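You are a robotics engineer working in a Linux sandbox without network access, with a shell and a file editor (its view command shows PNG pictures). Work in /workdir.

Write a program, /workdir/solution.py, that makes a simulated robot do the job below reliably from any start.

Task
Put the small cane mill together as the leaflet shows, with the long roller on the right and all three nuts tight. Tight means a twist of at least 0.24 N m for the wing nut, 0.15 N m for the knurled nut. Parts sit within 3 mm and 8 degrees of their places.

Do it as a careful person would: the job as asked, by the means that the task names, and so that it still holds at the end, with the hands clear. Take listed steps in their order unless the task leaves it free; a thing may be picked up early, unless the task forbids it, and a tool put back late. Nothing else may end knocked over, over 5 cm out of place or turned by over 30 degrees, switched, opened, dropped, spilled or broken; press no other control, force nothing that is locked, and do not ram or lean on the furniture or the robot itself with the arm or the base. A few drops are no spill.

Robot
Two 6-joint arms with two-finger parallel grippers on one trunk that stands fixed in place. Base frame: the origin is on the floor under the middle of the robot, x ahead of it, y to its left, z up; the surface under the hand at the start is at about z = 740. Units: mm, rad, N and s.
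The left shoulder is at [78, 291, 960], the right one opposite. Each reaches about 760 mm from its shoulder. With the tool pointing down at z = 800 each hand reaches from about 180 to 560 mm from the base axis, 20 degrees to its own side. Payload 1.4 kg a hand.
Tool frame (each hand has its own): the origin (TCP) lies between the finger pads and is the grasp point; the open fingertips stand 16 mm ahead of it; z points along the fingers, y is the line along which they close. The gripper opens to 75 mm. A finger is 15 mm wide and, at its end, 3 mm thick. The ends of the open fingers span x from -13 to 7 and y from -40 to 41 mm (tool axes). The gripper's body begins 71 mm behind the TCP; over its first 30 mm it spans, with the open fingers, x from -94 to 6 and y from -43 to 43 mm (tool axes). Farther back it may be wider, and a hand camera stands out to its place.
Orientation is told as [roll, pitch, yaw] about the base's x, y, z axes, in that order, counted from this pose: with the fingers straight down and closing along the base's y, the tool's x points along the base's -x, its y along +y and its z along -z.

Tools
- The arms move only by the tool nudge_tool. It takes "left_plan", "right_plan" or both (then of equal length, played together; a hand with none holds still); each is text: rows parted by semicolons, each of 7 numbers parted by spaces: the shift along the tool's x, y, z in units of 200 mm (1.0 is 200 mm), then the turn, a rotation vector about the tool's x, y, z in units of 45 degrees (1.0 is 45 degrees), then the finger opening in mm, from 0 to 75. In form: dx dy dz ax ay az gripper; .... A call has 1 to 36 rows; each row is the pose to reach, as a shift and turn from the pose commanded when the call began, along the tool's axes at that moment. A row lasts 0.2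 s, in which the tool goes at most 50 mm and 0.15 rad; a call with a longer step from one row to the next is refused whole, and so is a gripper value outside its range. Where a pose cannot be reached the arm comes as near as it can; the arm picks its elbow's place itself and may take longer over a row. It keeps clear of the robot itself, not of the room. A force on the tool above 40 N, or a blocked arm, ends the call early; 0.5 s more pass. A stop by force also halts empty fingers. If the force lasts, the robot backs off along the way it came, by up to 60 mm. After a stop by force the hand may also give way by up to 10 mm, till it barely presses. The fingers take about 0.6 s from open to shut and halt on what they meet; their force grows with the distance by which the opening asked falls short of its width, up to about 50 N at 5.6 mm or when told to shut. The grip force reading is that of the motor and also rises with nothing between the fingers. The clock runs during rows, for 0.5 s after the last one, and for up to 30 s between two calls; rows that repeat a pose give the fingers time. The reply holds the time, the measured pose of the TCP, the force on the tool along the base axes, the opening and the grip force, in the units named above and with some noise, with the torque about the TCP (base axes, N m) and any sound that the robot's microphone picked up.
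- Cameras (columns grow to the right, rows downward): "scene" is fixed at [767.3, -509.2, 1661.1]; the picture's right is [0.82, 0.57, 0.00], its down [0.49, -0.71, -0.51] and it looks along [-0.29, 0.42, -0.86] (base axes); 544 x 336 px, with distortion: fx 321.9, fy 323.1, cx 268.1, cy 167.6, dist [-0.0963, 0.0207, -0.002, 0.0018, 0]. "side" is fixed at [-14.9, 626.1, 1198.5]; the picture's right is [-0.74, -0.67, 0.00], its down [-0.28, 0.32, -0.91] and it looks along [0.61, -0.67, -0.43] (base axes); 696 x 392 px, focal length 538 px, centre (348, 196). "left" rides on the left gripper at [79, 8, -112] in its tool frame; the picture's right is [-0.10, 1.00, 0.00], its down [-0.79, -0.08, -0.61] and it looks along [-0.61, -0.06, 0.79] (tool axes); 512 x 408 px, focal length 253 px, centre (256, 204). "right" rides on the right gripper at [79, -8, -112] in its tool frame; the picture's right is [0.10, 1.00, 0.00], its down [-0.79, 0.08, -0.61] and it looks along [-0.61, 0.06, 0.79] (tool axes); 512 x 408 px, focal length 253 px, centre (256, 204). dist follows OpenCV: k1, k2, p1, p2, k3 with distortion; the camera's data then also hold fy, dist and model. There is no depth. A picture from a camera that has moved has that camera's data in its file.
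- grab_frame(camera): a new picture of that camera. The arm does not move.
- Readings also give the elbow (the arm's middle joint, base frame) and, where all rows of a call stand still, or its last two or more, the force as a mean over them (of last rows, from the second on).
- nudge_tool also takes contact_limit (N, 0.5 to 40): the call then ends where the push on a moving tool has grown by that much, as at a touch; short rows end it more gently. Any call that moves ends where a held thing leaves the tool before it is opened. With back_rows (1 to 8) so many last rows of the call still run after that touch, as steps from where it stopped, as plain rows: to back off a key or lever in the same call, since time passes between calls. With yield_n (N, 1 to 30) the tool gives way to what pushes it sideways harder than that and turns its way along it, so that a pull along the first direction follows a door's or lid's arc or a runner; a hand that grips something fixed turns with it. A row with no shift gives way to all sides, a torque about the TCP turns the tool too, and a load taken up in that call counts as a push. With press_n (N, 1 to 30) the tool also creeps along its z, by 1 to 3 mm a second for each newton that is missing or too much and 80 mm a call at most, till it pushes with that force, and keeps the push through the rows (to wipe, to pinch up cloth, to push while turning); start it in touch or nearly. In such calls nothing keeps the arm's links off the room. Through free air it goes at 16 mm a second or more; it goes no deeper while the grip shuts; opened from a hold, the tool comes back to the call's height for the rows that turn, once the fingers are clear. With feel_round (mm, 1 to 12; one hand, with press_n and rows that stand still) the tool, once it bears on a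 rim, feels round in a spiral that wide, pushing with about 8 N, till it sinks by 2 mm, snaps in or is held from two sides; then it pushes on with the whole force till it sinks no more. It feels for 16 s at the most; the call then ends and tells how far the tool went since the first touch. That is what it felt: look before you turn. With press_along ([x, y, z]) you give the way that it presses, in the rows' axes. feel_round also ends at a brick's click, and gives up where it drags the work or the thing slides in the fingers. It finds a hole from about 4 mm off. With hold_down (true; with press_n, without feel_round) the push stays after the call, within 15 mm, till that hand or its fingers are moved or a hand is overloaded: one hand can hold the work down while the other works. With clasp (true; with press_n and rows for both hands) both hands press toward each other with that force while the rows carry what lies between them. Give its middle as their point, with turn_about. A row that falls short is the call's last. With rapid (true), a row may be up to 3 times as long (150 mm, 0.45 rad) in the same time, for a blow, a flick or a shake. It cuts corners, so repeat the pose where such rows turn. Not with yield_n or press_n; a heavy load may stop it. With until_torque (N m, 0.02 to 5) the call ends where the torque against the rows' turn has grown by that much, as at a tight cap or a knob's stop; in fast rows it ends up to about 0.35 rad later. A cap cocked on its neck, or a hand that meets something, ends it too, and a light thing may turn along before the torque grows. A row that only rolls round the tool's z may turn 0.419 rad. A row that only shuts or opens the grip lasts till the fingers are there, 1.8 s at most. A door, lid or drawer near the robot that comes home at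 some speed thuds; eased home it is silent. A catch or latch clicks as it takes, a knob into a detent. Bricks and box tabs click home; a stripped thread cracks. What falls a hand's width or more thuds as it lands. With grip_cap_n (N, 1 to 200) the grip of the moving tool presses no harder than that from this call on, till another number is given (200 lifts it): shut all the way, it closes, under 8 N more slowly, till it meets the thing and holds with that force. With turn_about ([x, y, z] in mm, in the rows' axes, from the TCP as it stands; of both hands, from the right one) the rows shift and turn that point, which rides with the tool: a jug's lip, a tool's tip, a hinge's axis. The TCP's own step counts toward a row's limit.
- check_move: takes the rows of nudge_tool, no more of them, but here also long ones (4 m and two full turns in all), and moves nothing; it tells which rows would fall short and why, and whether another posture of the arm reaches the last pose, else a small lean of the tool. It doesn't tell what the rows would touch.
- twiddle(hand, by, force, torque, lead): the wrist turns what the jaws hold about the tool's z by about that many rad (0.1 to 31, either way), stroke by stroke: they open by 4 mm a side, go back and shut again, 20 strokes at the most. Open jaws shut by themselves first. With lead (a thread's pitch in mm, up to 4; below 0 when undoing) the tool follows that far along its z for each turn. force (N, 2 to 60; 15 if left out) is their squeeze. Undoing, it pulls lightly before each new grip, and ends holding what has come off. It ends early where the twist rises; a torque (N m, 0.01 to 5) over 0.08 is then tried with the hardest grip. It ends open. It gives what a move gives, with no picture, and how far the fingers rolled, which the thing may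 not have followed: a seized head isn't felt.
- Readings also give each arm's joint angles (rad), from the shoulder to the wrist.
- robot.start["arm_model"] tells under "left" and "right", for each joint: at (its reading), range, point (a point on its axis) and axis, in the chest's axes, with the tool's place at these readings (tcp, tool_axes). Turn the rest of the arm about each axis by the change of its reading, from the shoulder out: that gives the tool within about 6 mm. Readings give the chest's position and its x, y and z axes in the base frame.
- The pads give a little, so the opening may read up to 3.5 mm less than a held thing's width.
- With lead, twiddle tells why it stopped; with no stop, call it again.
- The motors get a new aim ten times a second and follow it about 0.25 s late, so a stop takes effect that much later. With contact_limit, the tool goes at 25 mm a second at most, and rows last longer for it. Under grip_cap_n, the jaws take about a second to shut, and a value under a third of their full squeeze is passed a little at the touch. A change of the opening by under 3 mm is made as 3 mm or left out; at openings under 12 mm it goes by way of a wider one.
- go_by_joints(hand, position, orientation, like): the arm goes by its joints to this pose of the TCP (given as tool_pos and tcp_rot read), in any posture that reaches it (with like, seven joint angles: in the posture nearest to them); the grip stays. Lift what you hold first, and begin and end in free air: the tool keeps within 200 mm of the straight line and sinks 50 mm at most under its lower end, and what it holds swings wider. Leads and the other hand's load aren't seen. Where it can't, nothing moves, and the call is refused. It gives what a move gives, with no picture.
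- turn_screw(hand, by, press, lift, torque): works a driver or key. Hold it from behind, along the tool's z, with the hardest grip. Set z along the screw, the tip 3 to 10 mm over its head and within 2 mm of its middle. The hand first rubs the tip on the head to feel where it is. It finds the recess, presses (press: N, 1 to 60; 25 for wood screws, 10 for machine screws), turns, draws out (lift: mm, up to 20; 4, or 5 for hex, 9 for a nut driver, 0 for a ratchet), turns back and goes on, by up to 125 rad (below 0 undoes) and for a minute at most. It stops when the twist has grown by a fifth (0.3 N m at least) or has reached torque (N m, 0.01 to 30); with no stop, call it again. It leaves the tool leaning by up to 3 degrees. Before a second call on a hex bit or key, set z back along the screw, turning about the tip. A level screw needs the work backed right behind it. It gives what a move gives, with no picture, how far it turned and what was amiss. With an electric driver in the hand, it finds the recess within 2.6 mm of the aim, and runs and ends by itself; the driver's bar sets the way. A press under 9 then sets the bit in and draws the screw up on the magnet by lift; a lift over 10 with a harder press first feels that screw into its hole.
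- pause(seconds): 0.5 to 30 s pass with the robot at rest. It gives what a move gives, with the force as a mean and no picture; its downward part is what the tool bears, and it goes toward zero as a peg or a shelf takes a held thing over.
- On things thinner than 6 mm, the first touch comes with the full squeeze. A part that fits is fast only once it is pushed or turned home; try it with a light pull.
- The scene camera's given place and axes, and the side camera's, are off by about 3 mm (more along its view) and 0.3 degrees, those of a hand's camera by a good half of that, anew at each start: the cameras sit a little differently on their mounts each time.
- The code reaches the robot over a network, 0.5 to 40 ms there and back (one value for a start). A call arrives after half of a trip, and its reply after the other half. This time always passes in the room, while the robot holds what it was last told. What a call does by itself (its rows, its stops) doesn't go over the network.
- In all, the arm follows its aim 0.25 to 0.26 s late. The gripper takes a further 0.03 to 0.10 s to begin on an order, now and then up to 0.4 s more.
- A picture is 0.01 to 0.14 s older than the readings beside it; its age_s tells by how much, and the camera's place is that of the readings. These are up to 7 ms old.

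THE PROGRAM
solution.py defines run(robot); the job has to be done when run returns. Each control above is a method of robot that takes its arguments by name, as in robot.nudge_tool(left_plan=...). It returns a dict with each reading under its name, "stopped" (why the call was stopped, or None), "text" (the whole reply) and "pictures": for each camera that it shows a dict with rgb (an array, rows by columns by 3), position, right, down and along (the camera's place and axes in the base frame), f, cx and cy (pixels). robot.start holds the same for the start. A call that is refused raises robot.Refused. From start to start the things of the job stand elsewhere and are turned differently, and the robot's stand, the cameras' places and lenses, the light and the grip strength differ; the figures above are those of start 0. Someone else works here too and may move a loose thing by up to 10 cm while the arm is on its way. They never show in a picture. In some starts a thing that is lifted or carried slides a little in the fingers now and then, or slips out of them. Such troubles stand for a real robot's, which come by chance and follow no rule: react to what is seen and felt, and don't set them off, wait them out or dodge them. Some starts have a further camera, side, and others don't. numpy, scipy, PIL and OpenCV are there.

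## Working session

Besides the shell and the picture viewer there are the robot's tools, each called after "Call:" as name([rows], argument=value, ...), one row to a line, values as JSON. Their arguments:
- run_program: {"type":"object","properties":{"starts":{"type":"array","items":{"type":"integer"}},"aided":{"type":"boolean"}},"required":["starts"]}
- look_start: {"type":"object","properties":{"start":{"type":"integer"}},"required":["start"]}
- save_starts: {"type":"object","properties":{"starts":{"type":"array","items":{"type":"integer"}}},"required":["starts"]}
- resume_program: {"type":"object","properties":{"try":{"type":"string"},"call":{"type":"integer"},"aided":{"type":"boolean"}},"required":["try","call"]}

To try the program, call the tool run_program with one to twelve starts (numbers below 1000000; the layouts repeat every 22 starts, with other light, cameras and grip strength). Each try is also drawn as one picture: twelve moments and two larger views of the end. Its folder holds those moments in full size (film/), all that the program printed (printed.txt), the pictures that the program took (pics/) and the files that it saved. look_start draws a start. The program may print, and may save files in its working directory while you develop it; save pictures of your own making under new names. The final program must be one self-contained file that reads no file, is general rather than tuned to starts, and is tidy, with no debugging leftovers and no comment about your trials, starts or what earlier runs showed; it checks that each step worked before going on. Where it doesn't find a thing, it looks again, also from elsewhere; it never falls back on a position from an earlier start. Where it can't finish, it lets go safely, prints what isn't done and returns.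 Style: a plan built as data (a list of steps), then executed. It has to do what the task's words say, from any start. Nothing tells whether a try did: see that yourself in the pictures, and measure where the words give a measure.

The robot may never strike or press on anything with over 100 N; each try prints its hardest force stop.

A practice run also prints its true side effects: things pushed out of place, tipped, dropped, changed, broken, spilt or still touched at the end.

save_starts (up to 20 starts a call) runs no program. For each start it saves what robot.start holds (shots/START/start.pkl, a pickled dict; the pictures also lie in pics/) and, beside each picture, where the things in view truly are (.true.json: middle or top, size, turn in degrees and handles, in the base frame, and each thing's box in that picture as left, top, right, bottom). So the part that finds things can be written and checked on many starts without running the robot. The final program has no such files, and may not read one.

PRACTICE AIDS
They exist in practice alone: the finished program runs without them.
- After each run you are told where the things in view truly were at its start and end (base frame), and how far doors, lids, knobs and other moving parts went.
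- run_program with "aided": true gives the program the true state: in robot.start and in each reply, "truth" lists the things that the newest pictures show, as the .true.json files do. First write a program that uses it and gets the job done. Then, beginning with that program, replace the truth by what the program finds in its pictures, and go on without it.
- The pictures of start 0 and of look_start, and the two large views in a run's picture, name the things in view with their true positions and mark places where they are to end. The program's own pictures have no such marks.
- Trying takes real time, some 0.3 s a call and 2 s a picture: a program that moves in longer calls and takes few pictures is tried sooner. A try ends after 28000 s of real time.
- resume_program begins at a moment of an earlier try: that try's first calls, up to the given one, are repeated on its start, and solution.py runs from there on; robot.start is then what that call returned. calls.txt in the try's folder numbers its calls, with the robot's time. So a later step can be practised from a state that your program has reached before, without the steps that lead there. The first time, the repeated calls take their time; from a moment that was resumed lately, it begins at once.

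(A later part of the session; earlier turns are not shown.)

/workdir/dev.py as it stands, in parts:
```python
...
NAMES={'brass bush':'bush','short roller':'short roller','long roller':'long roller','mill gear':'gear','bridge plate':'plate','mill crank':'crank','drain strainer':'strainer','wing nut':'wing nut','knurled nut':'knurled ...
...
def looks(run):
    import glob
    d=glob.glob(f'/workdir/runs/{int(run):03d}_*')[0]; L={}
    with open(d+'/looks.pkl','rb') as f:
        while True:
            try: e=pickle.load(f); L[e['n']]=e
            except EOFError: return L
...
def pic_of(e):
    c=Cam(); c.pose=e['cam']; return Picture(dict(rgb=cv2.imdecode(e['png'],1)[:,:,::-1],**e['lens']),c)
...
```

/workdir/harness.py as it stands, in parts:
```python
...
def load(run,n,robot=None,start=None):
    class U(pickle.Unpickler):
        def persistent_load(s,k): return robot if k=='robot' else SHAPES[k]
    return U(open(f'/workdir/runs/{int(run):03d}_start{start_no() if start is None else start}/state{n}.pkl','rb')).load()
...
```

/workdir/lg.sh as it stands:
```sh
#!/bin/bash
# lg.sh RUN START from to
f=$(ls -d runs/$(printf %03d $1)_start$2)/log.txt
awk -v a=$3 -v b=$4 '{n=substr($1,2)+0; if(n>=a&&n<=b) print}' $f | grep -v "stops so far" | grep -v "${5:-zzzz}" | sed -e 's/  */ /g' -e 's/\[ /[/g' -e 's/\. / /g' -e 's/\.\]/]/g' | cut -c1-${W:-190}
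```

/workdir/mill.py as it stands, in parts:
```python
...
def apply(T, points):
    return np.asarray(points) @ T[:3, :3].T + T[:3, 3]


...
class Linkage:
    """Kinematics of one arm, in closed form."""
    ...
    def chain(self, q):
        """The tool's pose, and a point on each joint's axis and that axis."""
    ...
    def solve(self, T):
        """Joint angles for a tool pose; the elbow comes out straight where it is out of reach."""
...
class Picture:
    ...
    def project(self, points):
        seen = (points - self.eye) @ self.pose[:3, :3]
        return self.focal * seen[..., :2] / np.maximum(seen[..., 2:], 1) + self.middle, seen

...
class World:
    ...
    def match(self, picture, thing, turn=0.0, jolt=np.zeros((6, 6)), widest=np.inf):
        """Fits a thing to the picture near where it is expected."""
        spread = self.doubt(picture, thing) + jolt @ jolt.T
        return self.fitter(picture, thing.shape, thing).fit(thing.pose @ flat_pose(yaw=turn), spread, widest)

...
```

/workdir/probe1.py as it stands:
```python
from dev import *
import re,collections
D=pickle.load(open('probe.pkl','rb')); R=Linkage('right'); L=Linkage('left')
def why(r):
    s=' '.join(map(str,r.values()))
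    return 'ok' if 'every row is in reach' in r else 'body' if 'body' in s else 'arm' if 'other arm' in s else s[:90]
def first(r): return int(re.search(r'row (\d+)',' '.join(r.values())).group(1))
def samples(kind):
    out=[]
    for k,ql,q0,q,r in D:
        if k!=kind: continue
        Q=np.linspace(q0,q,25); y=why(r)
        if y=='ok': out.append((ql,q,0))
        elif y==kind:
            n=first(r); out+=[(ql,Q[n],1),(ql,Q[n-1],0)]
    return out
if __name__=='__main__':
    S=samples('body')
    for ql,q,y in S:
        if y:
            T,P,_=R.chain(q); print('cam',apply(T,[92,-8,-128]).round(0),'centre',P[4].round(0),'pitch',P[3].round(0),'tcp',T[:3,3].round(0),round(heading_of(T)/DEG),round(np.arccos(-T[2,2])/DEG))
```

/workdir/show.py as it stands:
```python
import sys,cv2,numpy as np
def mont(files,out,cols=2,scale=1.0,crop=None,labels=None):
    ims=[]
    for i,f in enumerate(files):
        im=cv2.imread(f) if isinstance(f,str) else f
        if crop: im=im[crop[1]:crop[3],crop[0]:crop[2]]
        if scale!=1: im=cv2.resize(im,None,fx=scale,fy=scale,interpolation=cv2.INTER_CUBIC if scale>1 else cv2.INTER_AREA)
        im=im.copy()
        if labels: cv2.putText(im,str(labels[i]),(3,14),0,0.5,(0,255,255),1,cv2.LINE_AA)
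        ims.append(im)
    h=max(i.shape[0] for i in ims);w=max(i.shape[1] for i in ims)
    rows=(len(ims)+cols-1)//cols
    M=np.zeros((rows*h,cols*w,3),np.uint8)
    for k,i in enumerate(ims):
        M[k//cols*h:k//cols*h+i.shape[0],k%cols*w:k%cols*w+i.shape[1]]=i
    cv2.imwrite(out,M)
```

Call:
run_program(starts=[1,2,4,6], aided=true)

```text
start 1: the program ran to its end; ended at 478 s after 339 calls; force stops 0; side effects: none; picture: runs/055_start1/film.png
truly, at the start (base frame, mm): brass bush middle [515.0, 104.0, 750.0], turned -84.0 degrees; short roller middle [616.0, 187.0, 799.0], turned -82.0 degrees; mill gear middle [625.0, -230.0, 749.0], turned -62.0 degrees; brass bush middle [522.0, 198.0, 750.0], turned -92.0 degrees; long roller middle [626.0, 115.0, 811.0], turned -82.0 degrees; mill gear middle [626.0, -347.0, 749.0], turned -69.0 degrees; bridge plate middle [408.0, 129.0, 757.0], turned -124.0 degrees; mill crank middle [538.0, -299.0, 770.0], turned -100.0 degrees; drain strainer middle [535.0, 256.0, 755.0], turned -68.0 degrees; wing nut middle [407.0, -122.0, 750.0], turned 4.0 degrees; wing nut middle [342.0, -199.0, 750.0], turned 8.0 degrees; knurled nut middle [371.0, -319.0, 747.0], turned -88.0 degrees; bridge rest middle [408.0, 129.0, 746.0], turned -124.0 degrees; drilled block middle [621.0, 151.0, 751.0], turned -82.0 degrees
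truly, at the end (base frame, mm): 
0 ok #22 26s; 
real 32 s, waited 23, cpu 7
strainer h183 ('d156', 't90', [-5, 34], 42)
bush h186 ('d41', 't180', [0, 20], 64)
bush h184 ('d65', 't180', [0, 20], 86)
short roller h169 ('d89', 't90', [-9, 52], 109)
long roller h96 ('d16', 't1', [44, 172], 132)
plate T the right arm was stopped: stopped in row 12 (right hand): the held thing left the tool; the commanded pose is now the measured one
wing nut h149 ('d7', 't0', [0, 21], 179)
wing nut h147 ('d56', 't0', [0, 21], 201)
gear h120 ('d30', 't0', [0, 19], 228)
gear h98 ('d22', 't0', [0, 19], 251)
crank h84 ('d158', 't0', [0, 60], 295)
knurled nut h105 ('d45', 't0', [0, 14], 317)

start 2: the program ran to its end; ended at 506 s after 351 calls; force stops 0; side effects: none; picture: runs/055_start2/film.png
truly, at the start (base frame, mm): brass bush middle [446.0, 17.0, 750.0], turned -67.0 degrees; short roller middle [642.0, 193.0, 799.0], turned -87.0 degrees; mill gear middle [627.0, -189.0, 749.0], turned -100.0 degrees; brass bush middle [547.0, 159.0, 750.0], turned -82.0 degrees; long roller middle [646.0, 121.0, 811.0], turned -87.0 degrees; mill gear middle [615.0, -278.0, 749.0], turned -91.0 degrees; bridge plate middle [471.0, 197.0, 757.0], turned -97.0 degrees; mill crank middle [533.0, -265.0, 770.0], turned -85.0 degrees; drain strainer middle [560.0, 289.0, 755.0], turned -106.0 degrees; wing nut middle [445.0, -175.0, 750.0], turned -55.0 degrees; wing nut middle [394.0, -233.0, 750.0], turned 7.0 degrees; knurled nut middle [567.0, -366.0, 747.0], turned -97.0 degrees; bridge rest middle [471.0, 197.0, 746.0], turned -97.0 degrees; drilled block middle [644.0, 157.0, 751.0], turned -87.0 degrees
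truly, at the end (base frame, mm): 
0 ok #22 26s; 
real 32 s, waited 23, cpu 7
strainer h182 ('d122', 't180', [0, 30], 46)
bush h103 ('d31', 't68', [-5, 28], 70)
bush h136 ('d62', 't180', [0, 20], 96)
short roller h169 ('d87', 't96', [-8, 55], 121)
long roller h57 ('d129', 't109', [-22, 73], 144)
plate T the fingers do not get to the plate
wing nut h104 ('d35', 't0', [0, 21], 188)
wing nut h182 ('d12', 't0', [0, 21], 212)
gear h159 ('d17', 't0', [0, 19], 237)
gear h137 ('d13', 't0', [0, 19], 260)
crank h100 ('d144', 't0', [0, 60], 308)
knurled nut h88 ('d11', 't0', [0, 14], 329)

start 4: the program ran to its end; ended at 490 s after 345 calls; force stops 0; side effects: none; picture: runs/055_start4/film.png
truly, at the start (base frame, mm): brass bush middle [427.0, -4.0, 750.0], turned -93.0 degrees; short roller middle [628.0, 160.0, 799.0], turned -60.0 degrees; mill gear middle [707.0, -191.0, 749.0], turned -82.0 degrees; brass bush middle [520.0, 128.0, 750.0], turned -102.0 degrees; long roller middle [664.0, 97.0, 811.0], turned -60.0 degrees; mill gear middle [624.0, -318.0, 749.0], turned -90.0 degrees; bridge plate middle [401.0, 178.0, 757.0], turned -115.0 degrees; mill crank middle [530.0, -259.0, 770.0], turned -91.0 degrees; drain strainer middle [544.0, 234.0, 755.0], turned -95.0 degrees; wing nut middle [472.0, -211.0, 750.0], turned -9.0 degrees; wing nut middle [413.0, -324.0, 750.0], turned 16.0 degrees; knurled nut middle [434.0, -380.0, 747.0], turned -122.0 degrees; bridge rest middle [401.0, 178.0, 746.0], turned -115.0 degrees
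truly, at the end (base frame, mm): brass bush middle [437.0, 16.0, 752.0], turned -71.0 degrees; short roller middle [570.0, 214.0, 764.0], turned -171.0 degrees; mill gear middle [685.0, -167.0, 749.0], turned -86.0 degrees; brass bush middle [585.0, 143.0, 750.0], turned -20.0 degrees; long roller middle [596.0, 17.0, 776.0], turned 179.0 degrees; mill gear middle [625.0, -323.0, 749.0], turned -83.0 degrees; bridge plate middle [394.0, 164.0, 757.0], turned -114.0 degrees; mill crank middle [463.0, -370.0, 751.0], turned -20.0 degrees; drain strainer middle [590.0, 276.0, 755.0], turned 0.0 degrees; wing nut middle [470.0, -213.0, 750.0], turned -11.0 degrees; wing nut middle [473.0, -287.0, 750.0], turned -63.0 degrees; knurled nut middle [458.0, -362.0, 747.0], turned -118.0 degrees; bridge rest middle [400.0, 175.0, 746.0], turned -116.0 degrees
0 ok #22 26s; 
real 33 s, waited 24, cpu 7
strainer h184 ('d77', 't180', [0, 30], 48)
bush h80 ('d28', 't68', [-7, 30], 74)
bush h165 ('d93', 't180', [0, 20], 100)
short roller h167 ('d96', 't95', [-7, 55], 123)
long roller h66 ('d21', 't72', [-4, 77], 147)
plate h168 ('d49', 't0', [12, 22], 172)
wing nut h163 ('d27', 't0', [0, 21], 194)
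wing nut h159 ('d41', 't0', [0, 21], 214)
gear h89 ('d14', 't0', [0, 19], 235)
gear h111 ('d44', 't0', [0, 19], 258)
crank T the crank is not where it was
knurled nut h113 ('d51', 't0', [0, 14], 323)

start 6: the program ran to its end; ended at 543 s after 367 calls; force stops 0; side effects: moenda bridge was dropped, not set down; moenda idle was dropped, not set down; moenda crank was dropped, not set down; picture: runs/055_start6/film.png
truly, at the start (base frame, mm): brass bush middle [442.0, -98.0, 750.0], turned -115.0 degrees; short roller middle [635.0, 142.0, 799.0], turned -94.0 degrees; mill gear middle [623.0, -323.0, 749.0], turned -75.0 degrees; brass bush middle [456.0, -15.0, 750.0], turned -76.0 degrees; long roller middle [630.0, 70.0, 811.0], turned -94.0 degrees; mill gear middle [660.0, -454.0, 749.0], turned -91.0 degrees; bridge plate middle [480.0, 123.0, 757.0], turned -95.0 degrees; mill crank middle [542.0, -381.0, 770.0], turned -80.0 degrees; drain strainer middle [561.0, 141.0, 755.0], turned -100.0 degrees; wing nut middle [393.0, -267.0, 750.0], turned -41.0 degrees; wing nut middle [481.0, -361.0, 750.0], turned 21.0 degrees; knurled nut middle [412.0, -384.0, 747.0], turned -58.0 degrees; bridge rest middle [480.0, 123.0, 746.0], turned -95.0 degrees
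truly, at the end (base frame, mm): 
0 ok #22 26s; 
real 31 s, waited 23, cpu 7
strainer h184 ('d65', 't90', [-4, 33], 44)
bush h157 ('d46', 't68', [-7, 30], 68)
bush h83 ('d4', 't1', [33, 53], 88)
short roller h171 ('d4', 't0', [8, 110], 119)
long roller h70 ('d57', 't0', [8, 135], 140)
plate h152 ('d82', 't0', [12, 22], 189)
wing nut h158 ('d2', 't0', [0, 21], 213)
wing nut h145 ('d31', 't0', [0, 21], 235)
gear h114 ('d17', 't0', [0, 19], 258)
gear h106 ('d20', 't0', [0, 19], 281)
crank h144 ('d48', 't0', [0, 60], 323)
knurled nut h114 ('d8', 't0', [0, 14], 345)
```

```bash
cd /workdir
cat > fall.py <<'E'
from dev import *
def looks_of(run,start):
    L={}
    with open(f'/workdir/runs/{int(run):03d}_start{start}/looks.pkl','rb') as f:
        while True:
            try: e=pickle.load(f); L[e['n']]=e
            except EOFError: return L
if __name__=='__main__':
    ims=[];labs=[]
    for s,ns in {1:[42,64,109,132],2:[46,70,121,144],4:[48,74,123,147,323],6:[44,68,88]}.items():
        L=looks_of(55,s)
        for n in ns:
            e=L[n]; p=pic_of(e)
            c=[t for t in e['truth'] if t['name'] in NAMES and (t['tilt']>20 or n in(88,132) and t['foot_top_z'][0]>760)]
            us=[p.project(np.array(t['centre']))[0] for t in c]; i=np.argmin([np.linalg.norm(u-[256,260]) for u in us]); u=us[i]
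            b=30 if 'roller' not in c[i]['name'] and 'crank' not in c[i]['name'] else 75
            u=np.clip(u,b,p.size-b).astype(int); im=(255*(p.rgb[u[1]-b:u[1]+b,u[0]-b:u[0]+b,::-1]/255.)**.6).astype(np.uint8)
            ims.append(cv2.resize(im,(300,300),interpolation=cv2.INTER_CUBIC)[::-1,::-1].copy()); labs.append(f"{s}#{n} {c[i]['name']} {c[i]['tilt']}")
    mont(ims,'v/a.png',4,labels=labs)
E
python3 fall.py
```

```text
(no output)
```

View /workdir/v/a.png

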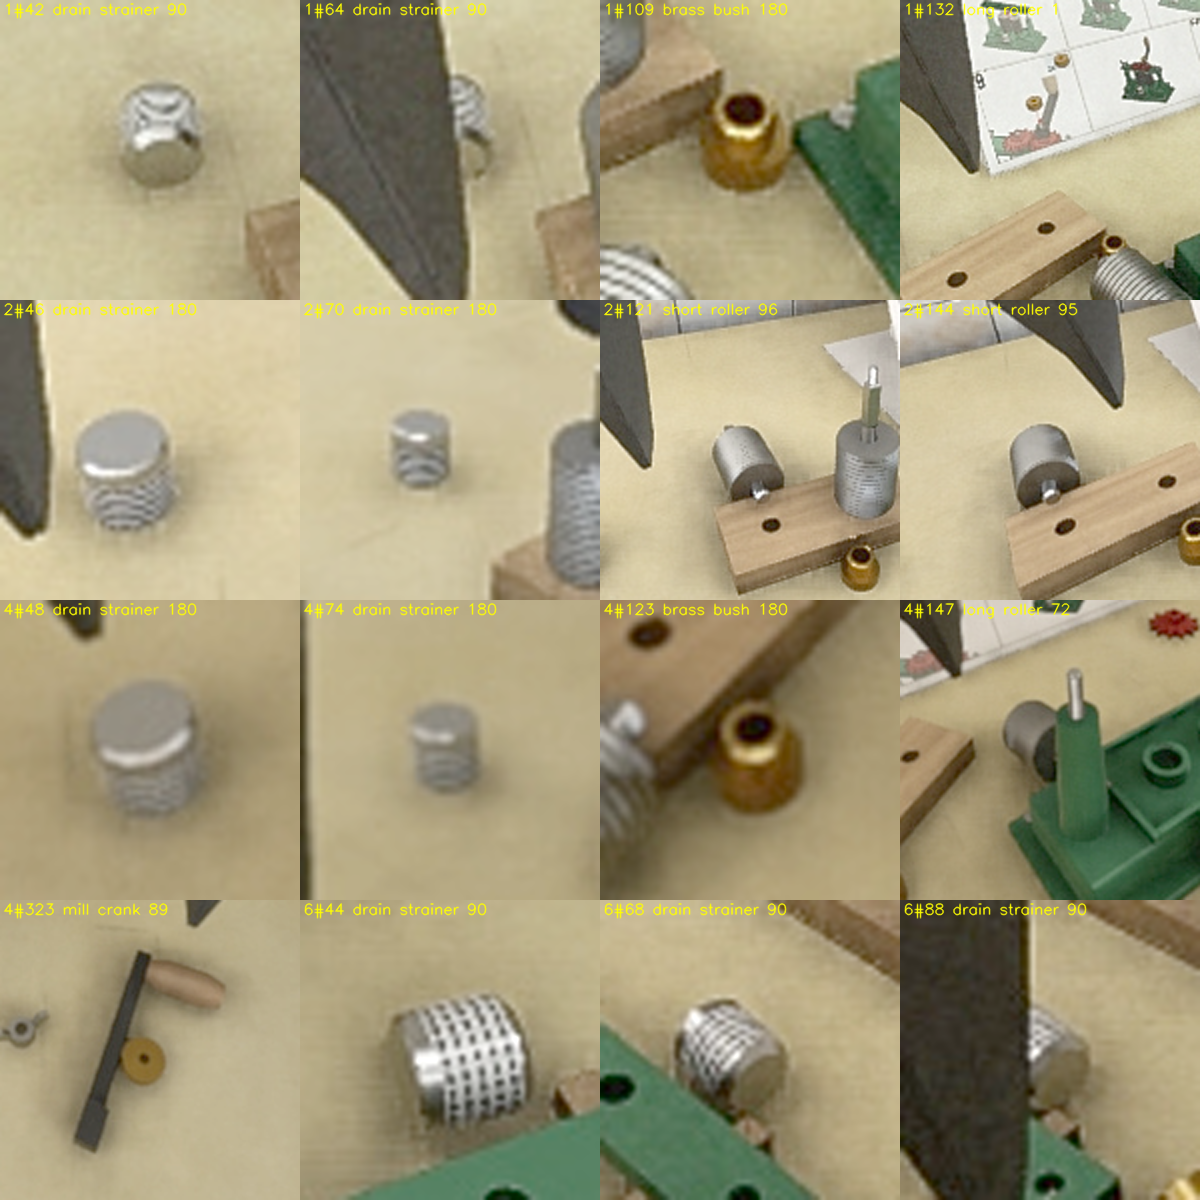

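```bash
cd /workdir && W=160 ./lg.sh 55 4 259 300 "key\|glide\|shoot" | tail -22; echo; W=160 ./lg.sh 55 2 145 170 "key\|glide\|shoot" | head -18; python3 -c "
import json
for s in (0,1,2,5):
  print([(t['name'],t['size']) for t in json.load(open(f'shots/{s}/pics/000_scene.true.json'))['things'] if t['name'] in ('drilled block','bridge rest')])"
```

```text
#273 384s look r crank uns OK 0.73/260 mill 0.00 [-6 -154.8 30.4] lean 2.4 yaw -90 | err [-2.8 -2 1.9] tilt 0 yaw -91.0
#275 390s travel r [488 -302 807] miss [-2 2 1] cpu 0.9 sim 6
#276 390s look r crank uns OK 0.54/260 mill 0.44 [-143.6 -240 24.2] lean 0.4 yaw -0 | err [1.6 0 -0.5] tilt 1 yaw -1.0
#277 393s ease r miss [-0.6 -1.1 8.8] [0.1 -0.2 -0.4] trail [-3 10 4 -10 -3 -6] w 1.3 q3 1.79
#278 396s dip r 17.5 moved [7.5 1.7 -5.4] F [-7.4 1 10.1] open 21.6
#280 402s lift r 52.1 moved [-0.9 -0.1 48.6] F [0 0.2 -1.9] open 39.6
#281 402s look r crank uns OK 0.43/248 mill 0.39 [-134.6 -228.6 -0.3] lean 2.9 yaw -12 | err [-2.4 14.7 0.1] tilt 19 yaw -4.0
#281 402s TAKE crank right cost 0.6 at [398 -283 740] head -12 tilt 40 goal [532 -78 889]
#283 407s travel r [430 -289 777] miss [-3 -2 -3] cpu 1.0 sim 5
#284 407s look r crank NO 0.06/260 mill 0.53 [-134.7 -228.7 -0.2] lean 2.9 yaw -12 | err [7.9 27.4 1.1] tilt 89 yaw -19.0
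#285 407s look r crank uns OK 0.24/239 mill 0.50 [-129.4 -238.6 -0 ] lean 4.1 yaw -18 | err [13.2 17.6 1.3] tilt 89 yaw -19.0
#287 413s ease r miss [7.3 -0.9 6.9] [-0.5 -1.9 -0.3] trail [-4 15 5 -3 -8 -6] w 0.0 q3 2.44
#288 413s look r crank NO 0.16/239 mill 0.57 [-129.4 -238.9 -0 ] lean 4.2 yaw -18 | err [13.2 17.4 1.2] tilt 89 yaw -19.0
#289 413s look r crank uns OK 0.26/233 mill 0.51 [-127.7 -242.8 0.5] lean 4.8 yaw -18 | err [15 13.6 1.7] tilt 89 yaw -19.0
#290 416s ease r miss [8.5 0.3 6.7] [0.1 -2.2 -0.1] trail [-4 16 6 2 -8 -6] w 0.0 q3 2.44
#291 416s look r crank NO 0.20/239 mill 0.51 [-127.7 -242.9 0.5] lean 4.8 yaw -18 | err [15 13.5 1.7] tilt 89 yaw -19.0
#292 416s look r crank uns NO 0.18/260 mill 0.51 [-127.7 -243 0.6] lean 4.8 yaw -18 | err [15 13.5 1.7] tilt 89 yaw -19.0
#295 424s travel r [300 -380 1020] miss [1 0 -2] cpu 0.6 sim 6
#297 428s travel r [424 -383 814] miss [-1 -1 1] cpu 0.5 sim 4
#298 428s look r knurled nut uns OK 0.67/137 mill 0.00 [-99.9 -326.8 -0.4] lean 0.3 yaw -3 | err [-1.3 -0.4 -0.1] tilt 0 yaw -122.0
#298 428s TAKE knurled nut right cost 0.2 at [433 -380 740] head -18 tilt 30 goal [532 -77 909]
#300 431s travel r [426 -378 784] miss [-5 -0 -3] cpu 0.9 sim 2

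#146 209s travel l [456 211 818] miss [1 2 -1] cpu 0.6 sim 6
#147 209s look l plate uns OK 0.87/222 mill 0.51 [-65.4 247.5 11.4] lean 0.1 yaw 82 | err [-17 1.4 -0.1] tilt 0 yaw -97.0
#147 209s TAKE plate left cost 6.3 at [454 198 752] head -98 tilt 55 goal [523 -48 859]
#149 211s travel l [456 210 788] miss [-4 1 -0] cpu 0.9 sim 2
#150 211s look l plate OK 0.78/258 mill 0.46 [-65.4 247.6 11.4] lean 0.2 yaw 82 | err [-17 1.5 -0 ] tilt 0 yaw -97.0
#152 216s ease l miss [7.8 0.1 6.3] [-0.7 -1.8 0.2] trail [0 5 9 -7 -1 -1] w 0.0 q3 1.52
#153 216s look l plate OK 0.74/209 mill 0.36 [-65.5 247.3 11.2] lean 0.2 yaw 82 | err [-17.1 1.2 -0.2] tilt 0 yaw -97.0
#154 219s ease l miss [8.1 -0.8 5.2] [-1 -2.5 0.2] trail [1 7 9 -2 3 0] w 0.0 q3 1.53
#155 219s look l plate OK 0.77/203 mill 0.35 [-65.6 247.3 11.2] lean 0.2 yaw 82 | err [-17.2 1.2 -0.2] tilt 0 yaw -97.0
#156 222s ease l miss [8.6 1.3 2.3] [-0.6 -2.5 0.1] trail [2 7 9 2 5 2] w 0.0 q3 1.53
#157 222s look l plate OK 0.76/160 mill 0.35 [-65.7 247.4 11.3] lean 0.2 yaw 82 | err [-17.2 1.3 -0.1] tilt 0 yaw -97.0
#158 225s ease l miss [8.3 -1.1 4.9] [-0.8 -2.3 0.2] trail [2 9 10 6 7 2] w 0.0 q3 1.53
#159 225s look l plate OK 0.75/198 mill 0.34 [-65.8 247.4 11.3] lean 0.1 yaw 82 | err [-17.3 1.3 -0.1] tilt 0 yaw -97.0
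#160 228s ease l miss [7.4 -0.1 5.2] [-1 -2.5 0.3] trail [3 11 9 9 9 3] w 0.0 q3 1.55
#161 228s look l plate OK 0.76/196 mill 0.37 [-65.9 247.4 11.3] lean 0.2 yaw 82 | err [-17.3 1.3 -0.1] tilt 0 yaw -97.0
#162 232s ease l miss [7.7 1.2 4.7] [-0.7 -2.5 0.3] trail [3 12 8 13 11 4] w 0.0 q3 1.55
#163 232s look l plate OK 0.72/199 mill 0.35 [-65.9 247.4 11.3] lean 0.2 yaw 82 | err [-17.4 1.3 -0.1] tilt 0 yaw -97.0
#166 240s travel l [300 380 1020] miss [3 0 2] cpu 0.7 sim 7
[('bridge rest', [132.0, 60.0, 12.0]), ('drilled block', [140.0, 60.0, 22.0])]
[('bridge rest', [132.0, 60.0, 12.0]), ('drilled block', [140.0, 60.0, 22.0])]
[('bridge rest', [132.0, 60.0, 12.0]), ('drilled block', [140.0, 60.0, 22.0])]
[('bridge rest', [132.0, 60.0, 12.0]), ('drilled block', [140.0, 60.0, 22.0])]
```

```bash
cd /workdir && python3 ov.py 55 2 155 -b 0 -s 1.3 && cp v/a.png v/b.png && python3 ov.py 55 4 276 281 -b 0 -s 1.3 && python3 - <<'E'
import cv2,numpy as np
a,b=cv2.imread('v/b.png'),cv2.imread('v/a.png'); cv2.imwrite('v/a.png',np.hstack([a,b]))
from fall import *
L=looks_of(55,2)
print([(t['name'],t['centre'],t['tilt']) for t in L[46]['truth'] if 'strainer' in t['name']])
e=L[155]
for k,T in e['hands'][:3]: print(k,T[:3,3].round(0),apply(T,SHAPES[k].skin)[:,2].min().round(1))
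print('cam',e['cam'][:3,3].round(0), [(k,T[:3,3].round(0)) for k,T in e['things']][:3])
L=looks_of(55,4)
for n in (194,214,276): print(n,[(t['name'],t['centre'],t['tilt']) for t in L[n]['truth'] if 'nut' in t['name'] or 'crank' in t['name']])
E
```

```text
[('drain strainer', [661.0, 328.0, 755.0], 180)]
finger - [437. 212. 769.] 755.3
finger + [491. 206. 771.] 757.8
palm [464. 209. 770.] 804.4
cam [488. 345. 770.] [('mill', array([522., -48., 740.])), ('plate', array([454., 198., 752.])), ('rest', array([455., 199., 740.]))]
194 [('mill crank', [530.0, -259.0, 770.0], 0), ('wing nut', [470.0, -213.0, 750.0], 0), ('wing nut', [413.0, -324.0, 750.0], 0), ('knurled nut', [434.0, -380.0, 747.0], 0)]
214 [('mill crank', [530.0, -259.0, 770.0], 0), ('wing nut', [470.0, -213.0, 750.0], 0), ('wing nut', [456.0, -292.0, 750.0], 0), ('knurled nut', [434.0, -380.0, 747.0], 0)]
276 [('mill crank', [439.0, -295.0, 796.0], 1), ('wing nut', [470.0, -213.0, 750.0], 0), ('wing nut', [456.0, -292.0, 750.0], 0), ('knurled nut', [434.0, -380.0, 747.0], 0)]
```

View /workdir/v/a.png

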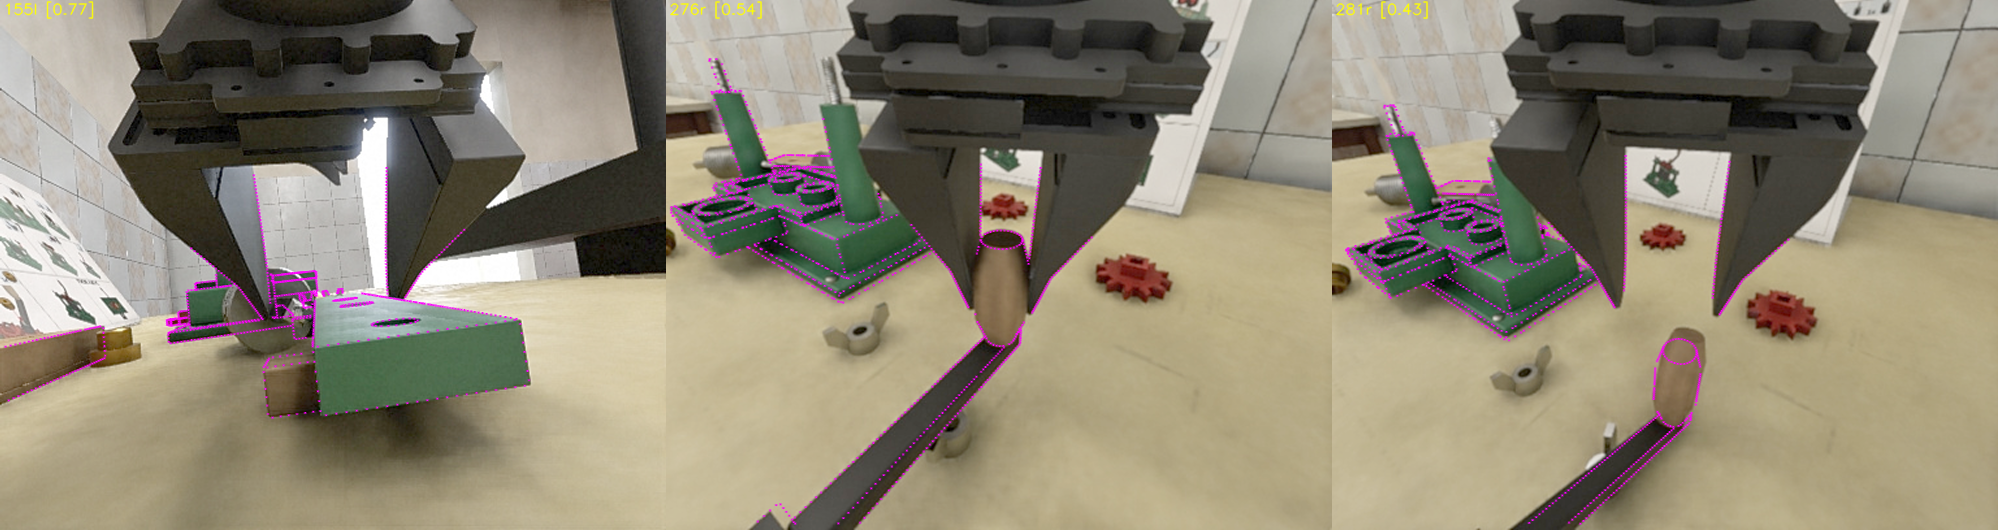

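```bash
cd /workdir && W=260 ./lg.sh 55 2 149 158 "look" | head; sed -n '150,156p' runs/055_start2/calls.txt; python3 - <<'E'
from fall import *
L=looks_of(55,2)
for n in (153,155,163):
    e=L[n]; T=e['hands'][2][1]; k=Linkage('left'); q=k.solve(T); print(q.round(2),(q-k.LOW).round(2),(k.HIGH-q).round(2)); print(k.chain(q)[1].round(0)[2:5].tolist())
    print([(t['name'],t['centre'],t['tilt']) for t in e['truth'] if t['centre'][1]>100])
E
```

```text
#149 211s travel l [456 210 788] miss [-4 1 -0] cpu 0.9 sim 2
#151 213s glide l moved [1 0.2 -5.5] F [-2.5 -1.5 1.2] open 54.0
#152 216s ease l miss [7.8 0.1 6.3] [-0.7 -1.8 0.2] trail [0 5 9 -7 -1 -1] w 0.0 q3 1.52
#154 219s ease l miss [8.1 -0.8 5.2] [-1 -2.5 0.2] trail [1 7 9 -2 3 0] w 0.0 q3 1.53
#156 222s ease l miss [8.6 1.3 2.3] [-0.6 -2.5 0.1] trail [2 7 9 2 5 2] w 0.0 q3 1.53
#158 225s ease l miss [8.3 -1.1 4.9] [-0.8 -2.3 0.2] trail [2 9 10 6 7 2] w 0.0 q3 1.53
150 211.2 s grab_frame
151 212.8 s nudge_tool
152 215.8 s nudge_tool
153 215.8 s grab_frame
154 218.9 s nudge_tool
155 218.9 s grab_frame
156 222.1 s nudge_tool
[-0.06  0.91  1.54  0.92  0.62 -1.89] [2.52 2.44 1.51 2.46 0.59 0.17] [3.08 1.15 1.51 0.61 2.49 3.95]
[[287.0, 313.0, 1123.0], [490.0, 325.0, 973.0], [473.0, 324.0, 901.0]]
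[('short roller', [713.0, 199.0, 764.0], 95), ('brass bush', [600.0, 137.0, 751.0], 179), ('long roller', [582.0, 196.0, 765.0], 109), ('bridge plate', [471.0, 197.0, 757.0], 0), ('drain strainer', [661.0, 328.0, 755.0], 180), ('drilled block', [643.0, 157.0, 751.0], 0), ('bridge rest', [471.0, 197.0, 746.0], 0)]
[-0.05  0.9   1.55  0.9   0.61 -1.89] [2.53 2.44 1.52 2.44 0.58 0.17] [3.07 1.16 1.5  0.63 2.49 3.95]
[[287.0, 312.0, 1124.0], [488.0, 322.0, 972.0], [473.0, 322.0, 900.0]]
[('short roller', [713.0, 199.0, 764.0], 95), ('brass bush', [600.0, 137.0, 751.0], 179), ('long roller', [582.0, 196.0, 765.0], 109), ('bridge plate', [471.0, 197.0, 757.0], 0), ('drain strainer', [661.0, 328.0, 755.0], 180), ('drilled block', [643.0, 157.0, 751.0], 0), ('bridge rest', [471.0, 197.0, 746.0], 0)]
[-0.05  0.9   1.55  0.9   0.62 -1.89] [2.53 2.44 1.52 2.44 0.58 0.17] [3.07 1.16 1.5  0.63 2.49 3.95]
[[287.0, 312.0, 1124.0], [488.0, 324.0, 972.0], [472.0, 323.0, 900.0]]
[('short roller', [713.0, 199.0, 764.0], 95), ('brass bush', [600.0, 137.0, 751.0], 179), ('long roller', [582.0, 196.0, 765.0], 109), ('bridge plate', [471.0, 197.0, 757.0], 0), ('drain strainer', [661.0, 328.0, 755.0], 180), ('drilled block', [643.0, 157.0, 751.0], 0), ('bridge rest', [471.0, 197.0, 746.0], 0)]
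```

```bash
cd /workdir && cat runs/041_start0/printed.txt | head -20; grep -l "tilt" probe*.py; cat probe3.py | head -30
```

```text
0 ok #22 27s; 
real 29 s, waited 20, cpu 10
40 [ 512. -555.  758.] 30.5/82.8/4 26.6/80.1/4 25.1/79.2/4 21.7/76.6/4 21.7/76.2/4 17.7/72.9/4 14.0/69.3/4 14.0/67.9/4 11.6/66.2/4 8.4/63.3/4 7.9/62.5/3 5.8/60.7/4 3.9/57.7/4 4.1/56.9/4 3.2/56.1/5 3.3/56.1/6 3.2/56.1/7 2.9/55.8/8 2.7/55.6/10 2.6/55.6/11 2.7/55.8/11 2.5/55.3/13 2.5/55.3/14
52 [ 510. -554.  756.] 26.3/45.6/4 24.3/44.1/4 21.4/41.7/5 21.1/41.1/4 15.7/37.0/4 15.9/37.0/5 14.8/34.3/5 13.7/32.2/5 9.2/29.1/5 7.3/27.2/4 4.4/25.2/5 4.4/24.9/6 4.5/23.1/6 4.7/23.0/6 4.6/22.4/7 4.6/21.7/8 4.5/20.8/12 4.6/19.8/13 4.4/18.2/11 4.8/18.0/11 4.7/17.0/12 4.7/16.0/12 4.6/14.7/13
58 [ 509. -554.  755.] 44.2/44.9/5 42.0/42.7/4 39.8/40.8/4 36.9/38.7/6 34.4/36.8/5 31.0/34.0/5 28.6/31.9/6 28.4/30.1/5 26.1/28.5/5 23.1/26.3/5 23.1/25.6/4 20.6/22.7/5 20.0/21.7/6 16.2/19.1/5 14.8/17.7/4 13.0/15.9/5 10.1/13.0/5 9.4/11.6/7 9.4/11.6/7 9.3/11.5/10 9.1/11.3/11 9.0/11.1/13 8.6/10.8/14
64 [ 508. -553.  753.] 54.6/39.6/4 51.8/37.5/5 49.9/35.6/5 46.5/33.0/6 46.1/32.2/5 43.0/29.9/6 41.6/28.5/5 40.2/26.8/5 37.4/24.3/4 35.2/22.2/5 35.4/20.9/6 33.5/19.7/6 30.6/16.9/6 29.4/14.9/6 27.3/12.8/5 26.4/11.7/6 26.5/11.8/7 26.3/11.6/10 26.0/11.4/12 25.7/11.4/14 25.5/11.2/17 25.3/11.0/18 25.2/10.9/20
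probe4.py
probe5.py
from probe1 import *
from scipy.optimize import differential_evolution
S=samples('arm'); y=np.array([s[2] for s in S])
def pts(K,q):
    T,P,_=K.chain(q)
    return np.array([apply(T,[92,-8*K.sign,-128]),apply(T,[30,0,-128]),apply(T,[-44,0,-85]),apply(T,[-20,0,-35]),T[:3,3],apply(T,[-100,0,-166]),P[4],P[3],.75*P[3]+.25*P[2],.5*P[3]+.5*P[2]])
A=np.array([pts(L,s[0]) for s in S]); B=np.array([pts(R,s[1]) for s in S])
Dm=np.linalg.norm(A[:,:,None]-B[:,None],axis=3)
def dd(p): return (Dm-p[:,None]-p).reshape(len(S),-1)
def f(p):
    d=dd(p).min(1); return np.logaddexp(0,np.clip(np.where(y,d,-d),-99,25)/3).sum()
r=differential_evolution(f,[(0,100)]*10,seed=0,maxiter=150,tol=1e-3); p=r.x; print(p.round(0),r.fun,len(S))
d=dd(p); print(np.sort(d.min(1)[y==1])[-30:].round(0),np.sort(d.min(1)[y==0])[:30].round(0)); print(np.bincount(d.argmin(1)[y==1],minlength=100).reshape(10,10))
```

```bash
cd /workdir && python3 ov.py 55 2 144 147 150 -b 0 -s 1.2 -r; python3 - <<'E'
from fall import *
L=looks_of(55,2)
for n in (144,147,150,153):
    print(n,[(t['name'],t['centre'],t['tilt'],t['yaw']) for t in L[n]['truth'] if 'roller' in t['name']])
E
```

```text
144 [('short roller', [713.0, 199.0, 764.0], 95, -89.0), ('long roller', [582.0, 196.0, 765.0], 109, -116.0)]
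147 [('short roller', [713.0, 199.0, 764.0], 95, -89.0), ('long roller', [582.0, 196.0, 765.0], 109, -116.0)]
150 [('short roller', [713.0, 199.0, 764.0], 95, -89.0), ('long roller', [582.0, 196.0, 765.0], 109, -116.0)]
153 [('short roller', [713.0, 199.0, 764.0], 95, -89.0), ('long roller', [582.0, 196.0, 765.0], 109, -116.0)]
```

View /workdir/v/a.png

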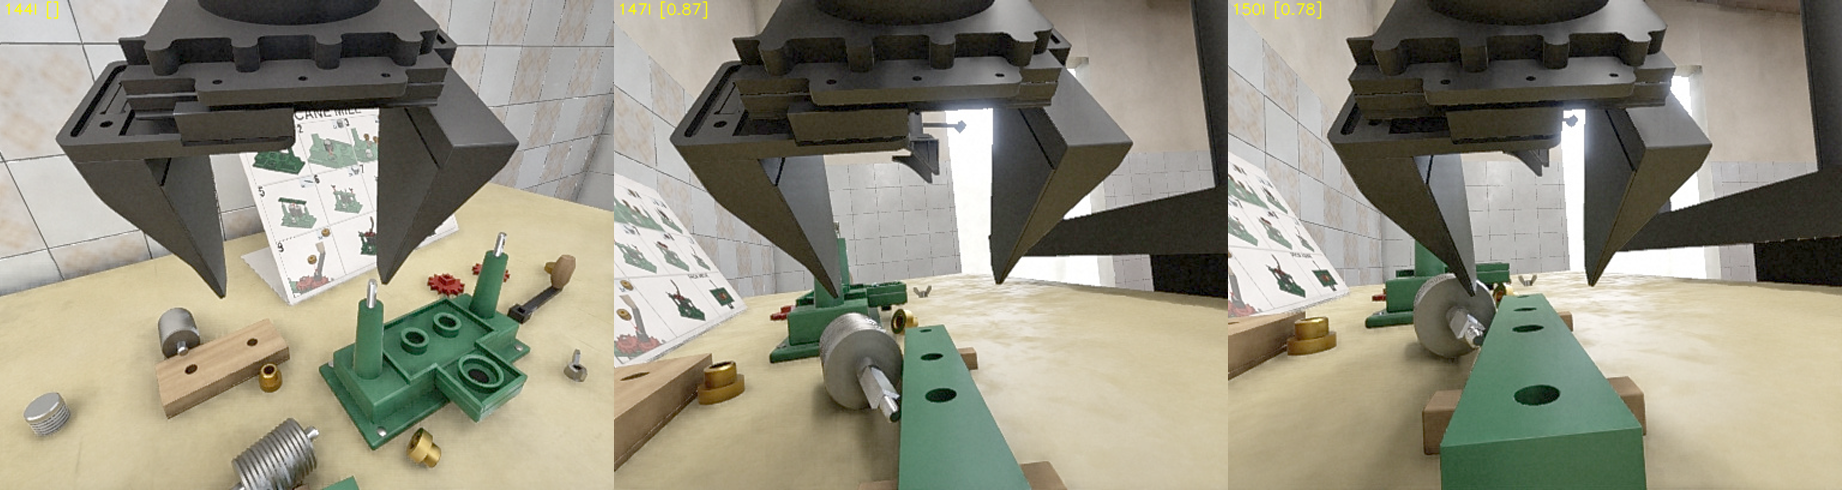

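```bash
cd /workdir && python3 - <<'E'
import re,glob,collections,numpy as np
D=collections.defaultdict(list)
for f in glob.glob('runs/042*/log.txt')+glob.glob('runs/051*/log.txt')+glob.glob('runs/053*/log.txt')+glob.glob('runs/055*/log.txt'):
    held=False
    for l in open(f):
        m=re.match(r'#(\d+) \d+s look (.) (.*?) (uns)? ?(OK|NO) ([\d.]+)/(\d+) mill [\d.]+ \[ *(\S+) +(\S+) +(\S+) *\].*err \[ *(\S+) +(\S+) +(\S+) *\] tilt (\d+)',l)
        if m:
            k=m[3].strip(); z=float(m[10]); base={'plate':12,'short roller':8,'long roller':8}.get(k,0)
            good=abs(float(m[13]))<3.5 and int(m[14])<5
            cat='table' if z<base+3 else 'mill' if abs(float(m[8]))<62 and abs(float(m[9]))<90 else 'air'
            D[k,cat,good].append((float(m[6]),f[5:16],m[1]))
for k in sorted(D):
    if k[2] or k[1]=='table':
        v=sorted(D[k]); print(k,len(v),np.percentile([x[0] for x in v],[0,2,10,50,100]).round(2),v[0][1:])
E
```

```text
('bush', 'air', True) 30 [0.56 0.58 0.6  0.68 0.76] ('053_start14', '130')
('bush', 'mill', True) 268 [0.23 0.26 0.38 0.58 0.86] ('051_start13', '108')
('bush', 'table', False) 18 [0.19 0.2  0.23 0.28 0.37] ('053_start16', '208')
('bush', 'table', True) 149 [0.09 0.14 0.63 0.74 0.86] ('053_start15', '72')
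('crank', 'air', True) 26 [0.52 0.52 0.55 0.66 0.77] ('053_start14', '892')
('crank', 'mill', True) 84 [0.44 0.46 0.5  0.6  0.71] ('053_start14', '1156')
('crank', 'table', False) 7 [0.06 0.07 0.12 0.2  0.43] ('055_start4/', '284')
('crank', 'table', True) 135 [0.2  0.24 0.52 0.71 0.85] ('055_start2/', '287')
('gear', 'air', True) 25 [0.45 0.46 0.48 0.51 0.55] ('053_start17', '737')
('gear', 'mill', True) 178 [0.32 0.34 0.38 0.45 0.55] ('051_start13', '969')
('gear', 'table', True) 177 [0.39 0.43 0.46 0.5  0.59] ('051_start10', '661')
('knurled nut', 'air', True) 10 [0.49 0.49 0.5  0.59 0.7 ] ('055_start4/', '316')
('knurled nut', 'mill', True) 202 [0.24 0.31 0.4  0.52 0.67] ('051_start10', '830')
('knurled nut', 'table', True) 68 [0.49 0.61 0.65 0.71 0.8 ] ('055_start6/', '336')
('long roller', 'air', True) 12 [0.58 0.58 0.6  0.66 0.69] ('042_start9/', '220')
('long roller', 'mill', True) 96 [0.23 0.32 0.38 0.51 0.67] ('042_start9/', '228')
('long roller', 'table', True) 63 [0.47 0.48 0.52 0.62 0.71] ('042_start11', '227')
('plate', 'air', True) 10 [0.7  0.7  0.71 0.74 0.86] ('053_start14', '318')
('plate', 'mill', True) 92 [0.55 0.58 0.64 0.72 0.9 ] ('051_start10', '295')
('plate', 'table', False) 34 [0.23 0.24 0.26 0.31 0.9 ] ('053_start14', '316')
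('plate', 'table', True) 76 [0.65 0.66 0.69 0.74 0.9 ] ('053_start17', '243')
('short roller', 'air', True) 13 [0.63 0.64 0.68 0.69 0.76] ('042_start11', '171')
('short roller', 'mill', True) 105 [0.32 0.33 0.4  0.59 0.69] ('042_start11', '179')
('short roller', 'table', False) 7 [0.13 0.13 0.15 0.19 0.27] ('042_start8/', '372')
('short roller', 'table', True) 72 [0.5  0.54 0.58 0.64 0.73] ('042_start11', '168')
('strainer', 'air', True) 26 [0.48 0.49 0.52 0.63 0.84] ('051_start13', '40')
('strainer', 'mill', True) 116 [0.19 0.31 0.39 0.57 0.84] ('042_start11', '54')
('strainer', 'table', True) 76 [0.02 0.22 0.57 0.65 0.77] ('053_start16', '28')
('wing nut', 'air', True) 22 [0.3  0.36 0.46 0.52 0.62] ('051_start13', '367')
('wing nut', 'mill', True) 327 [0.3  0.36 0.43 0.51 0.7 ] ('051_start10', '333')
('wing nut', 'table', True) 170 [0.31 0.34 0.39 0.52 0.69] ('051_start13', '321')
```

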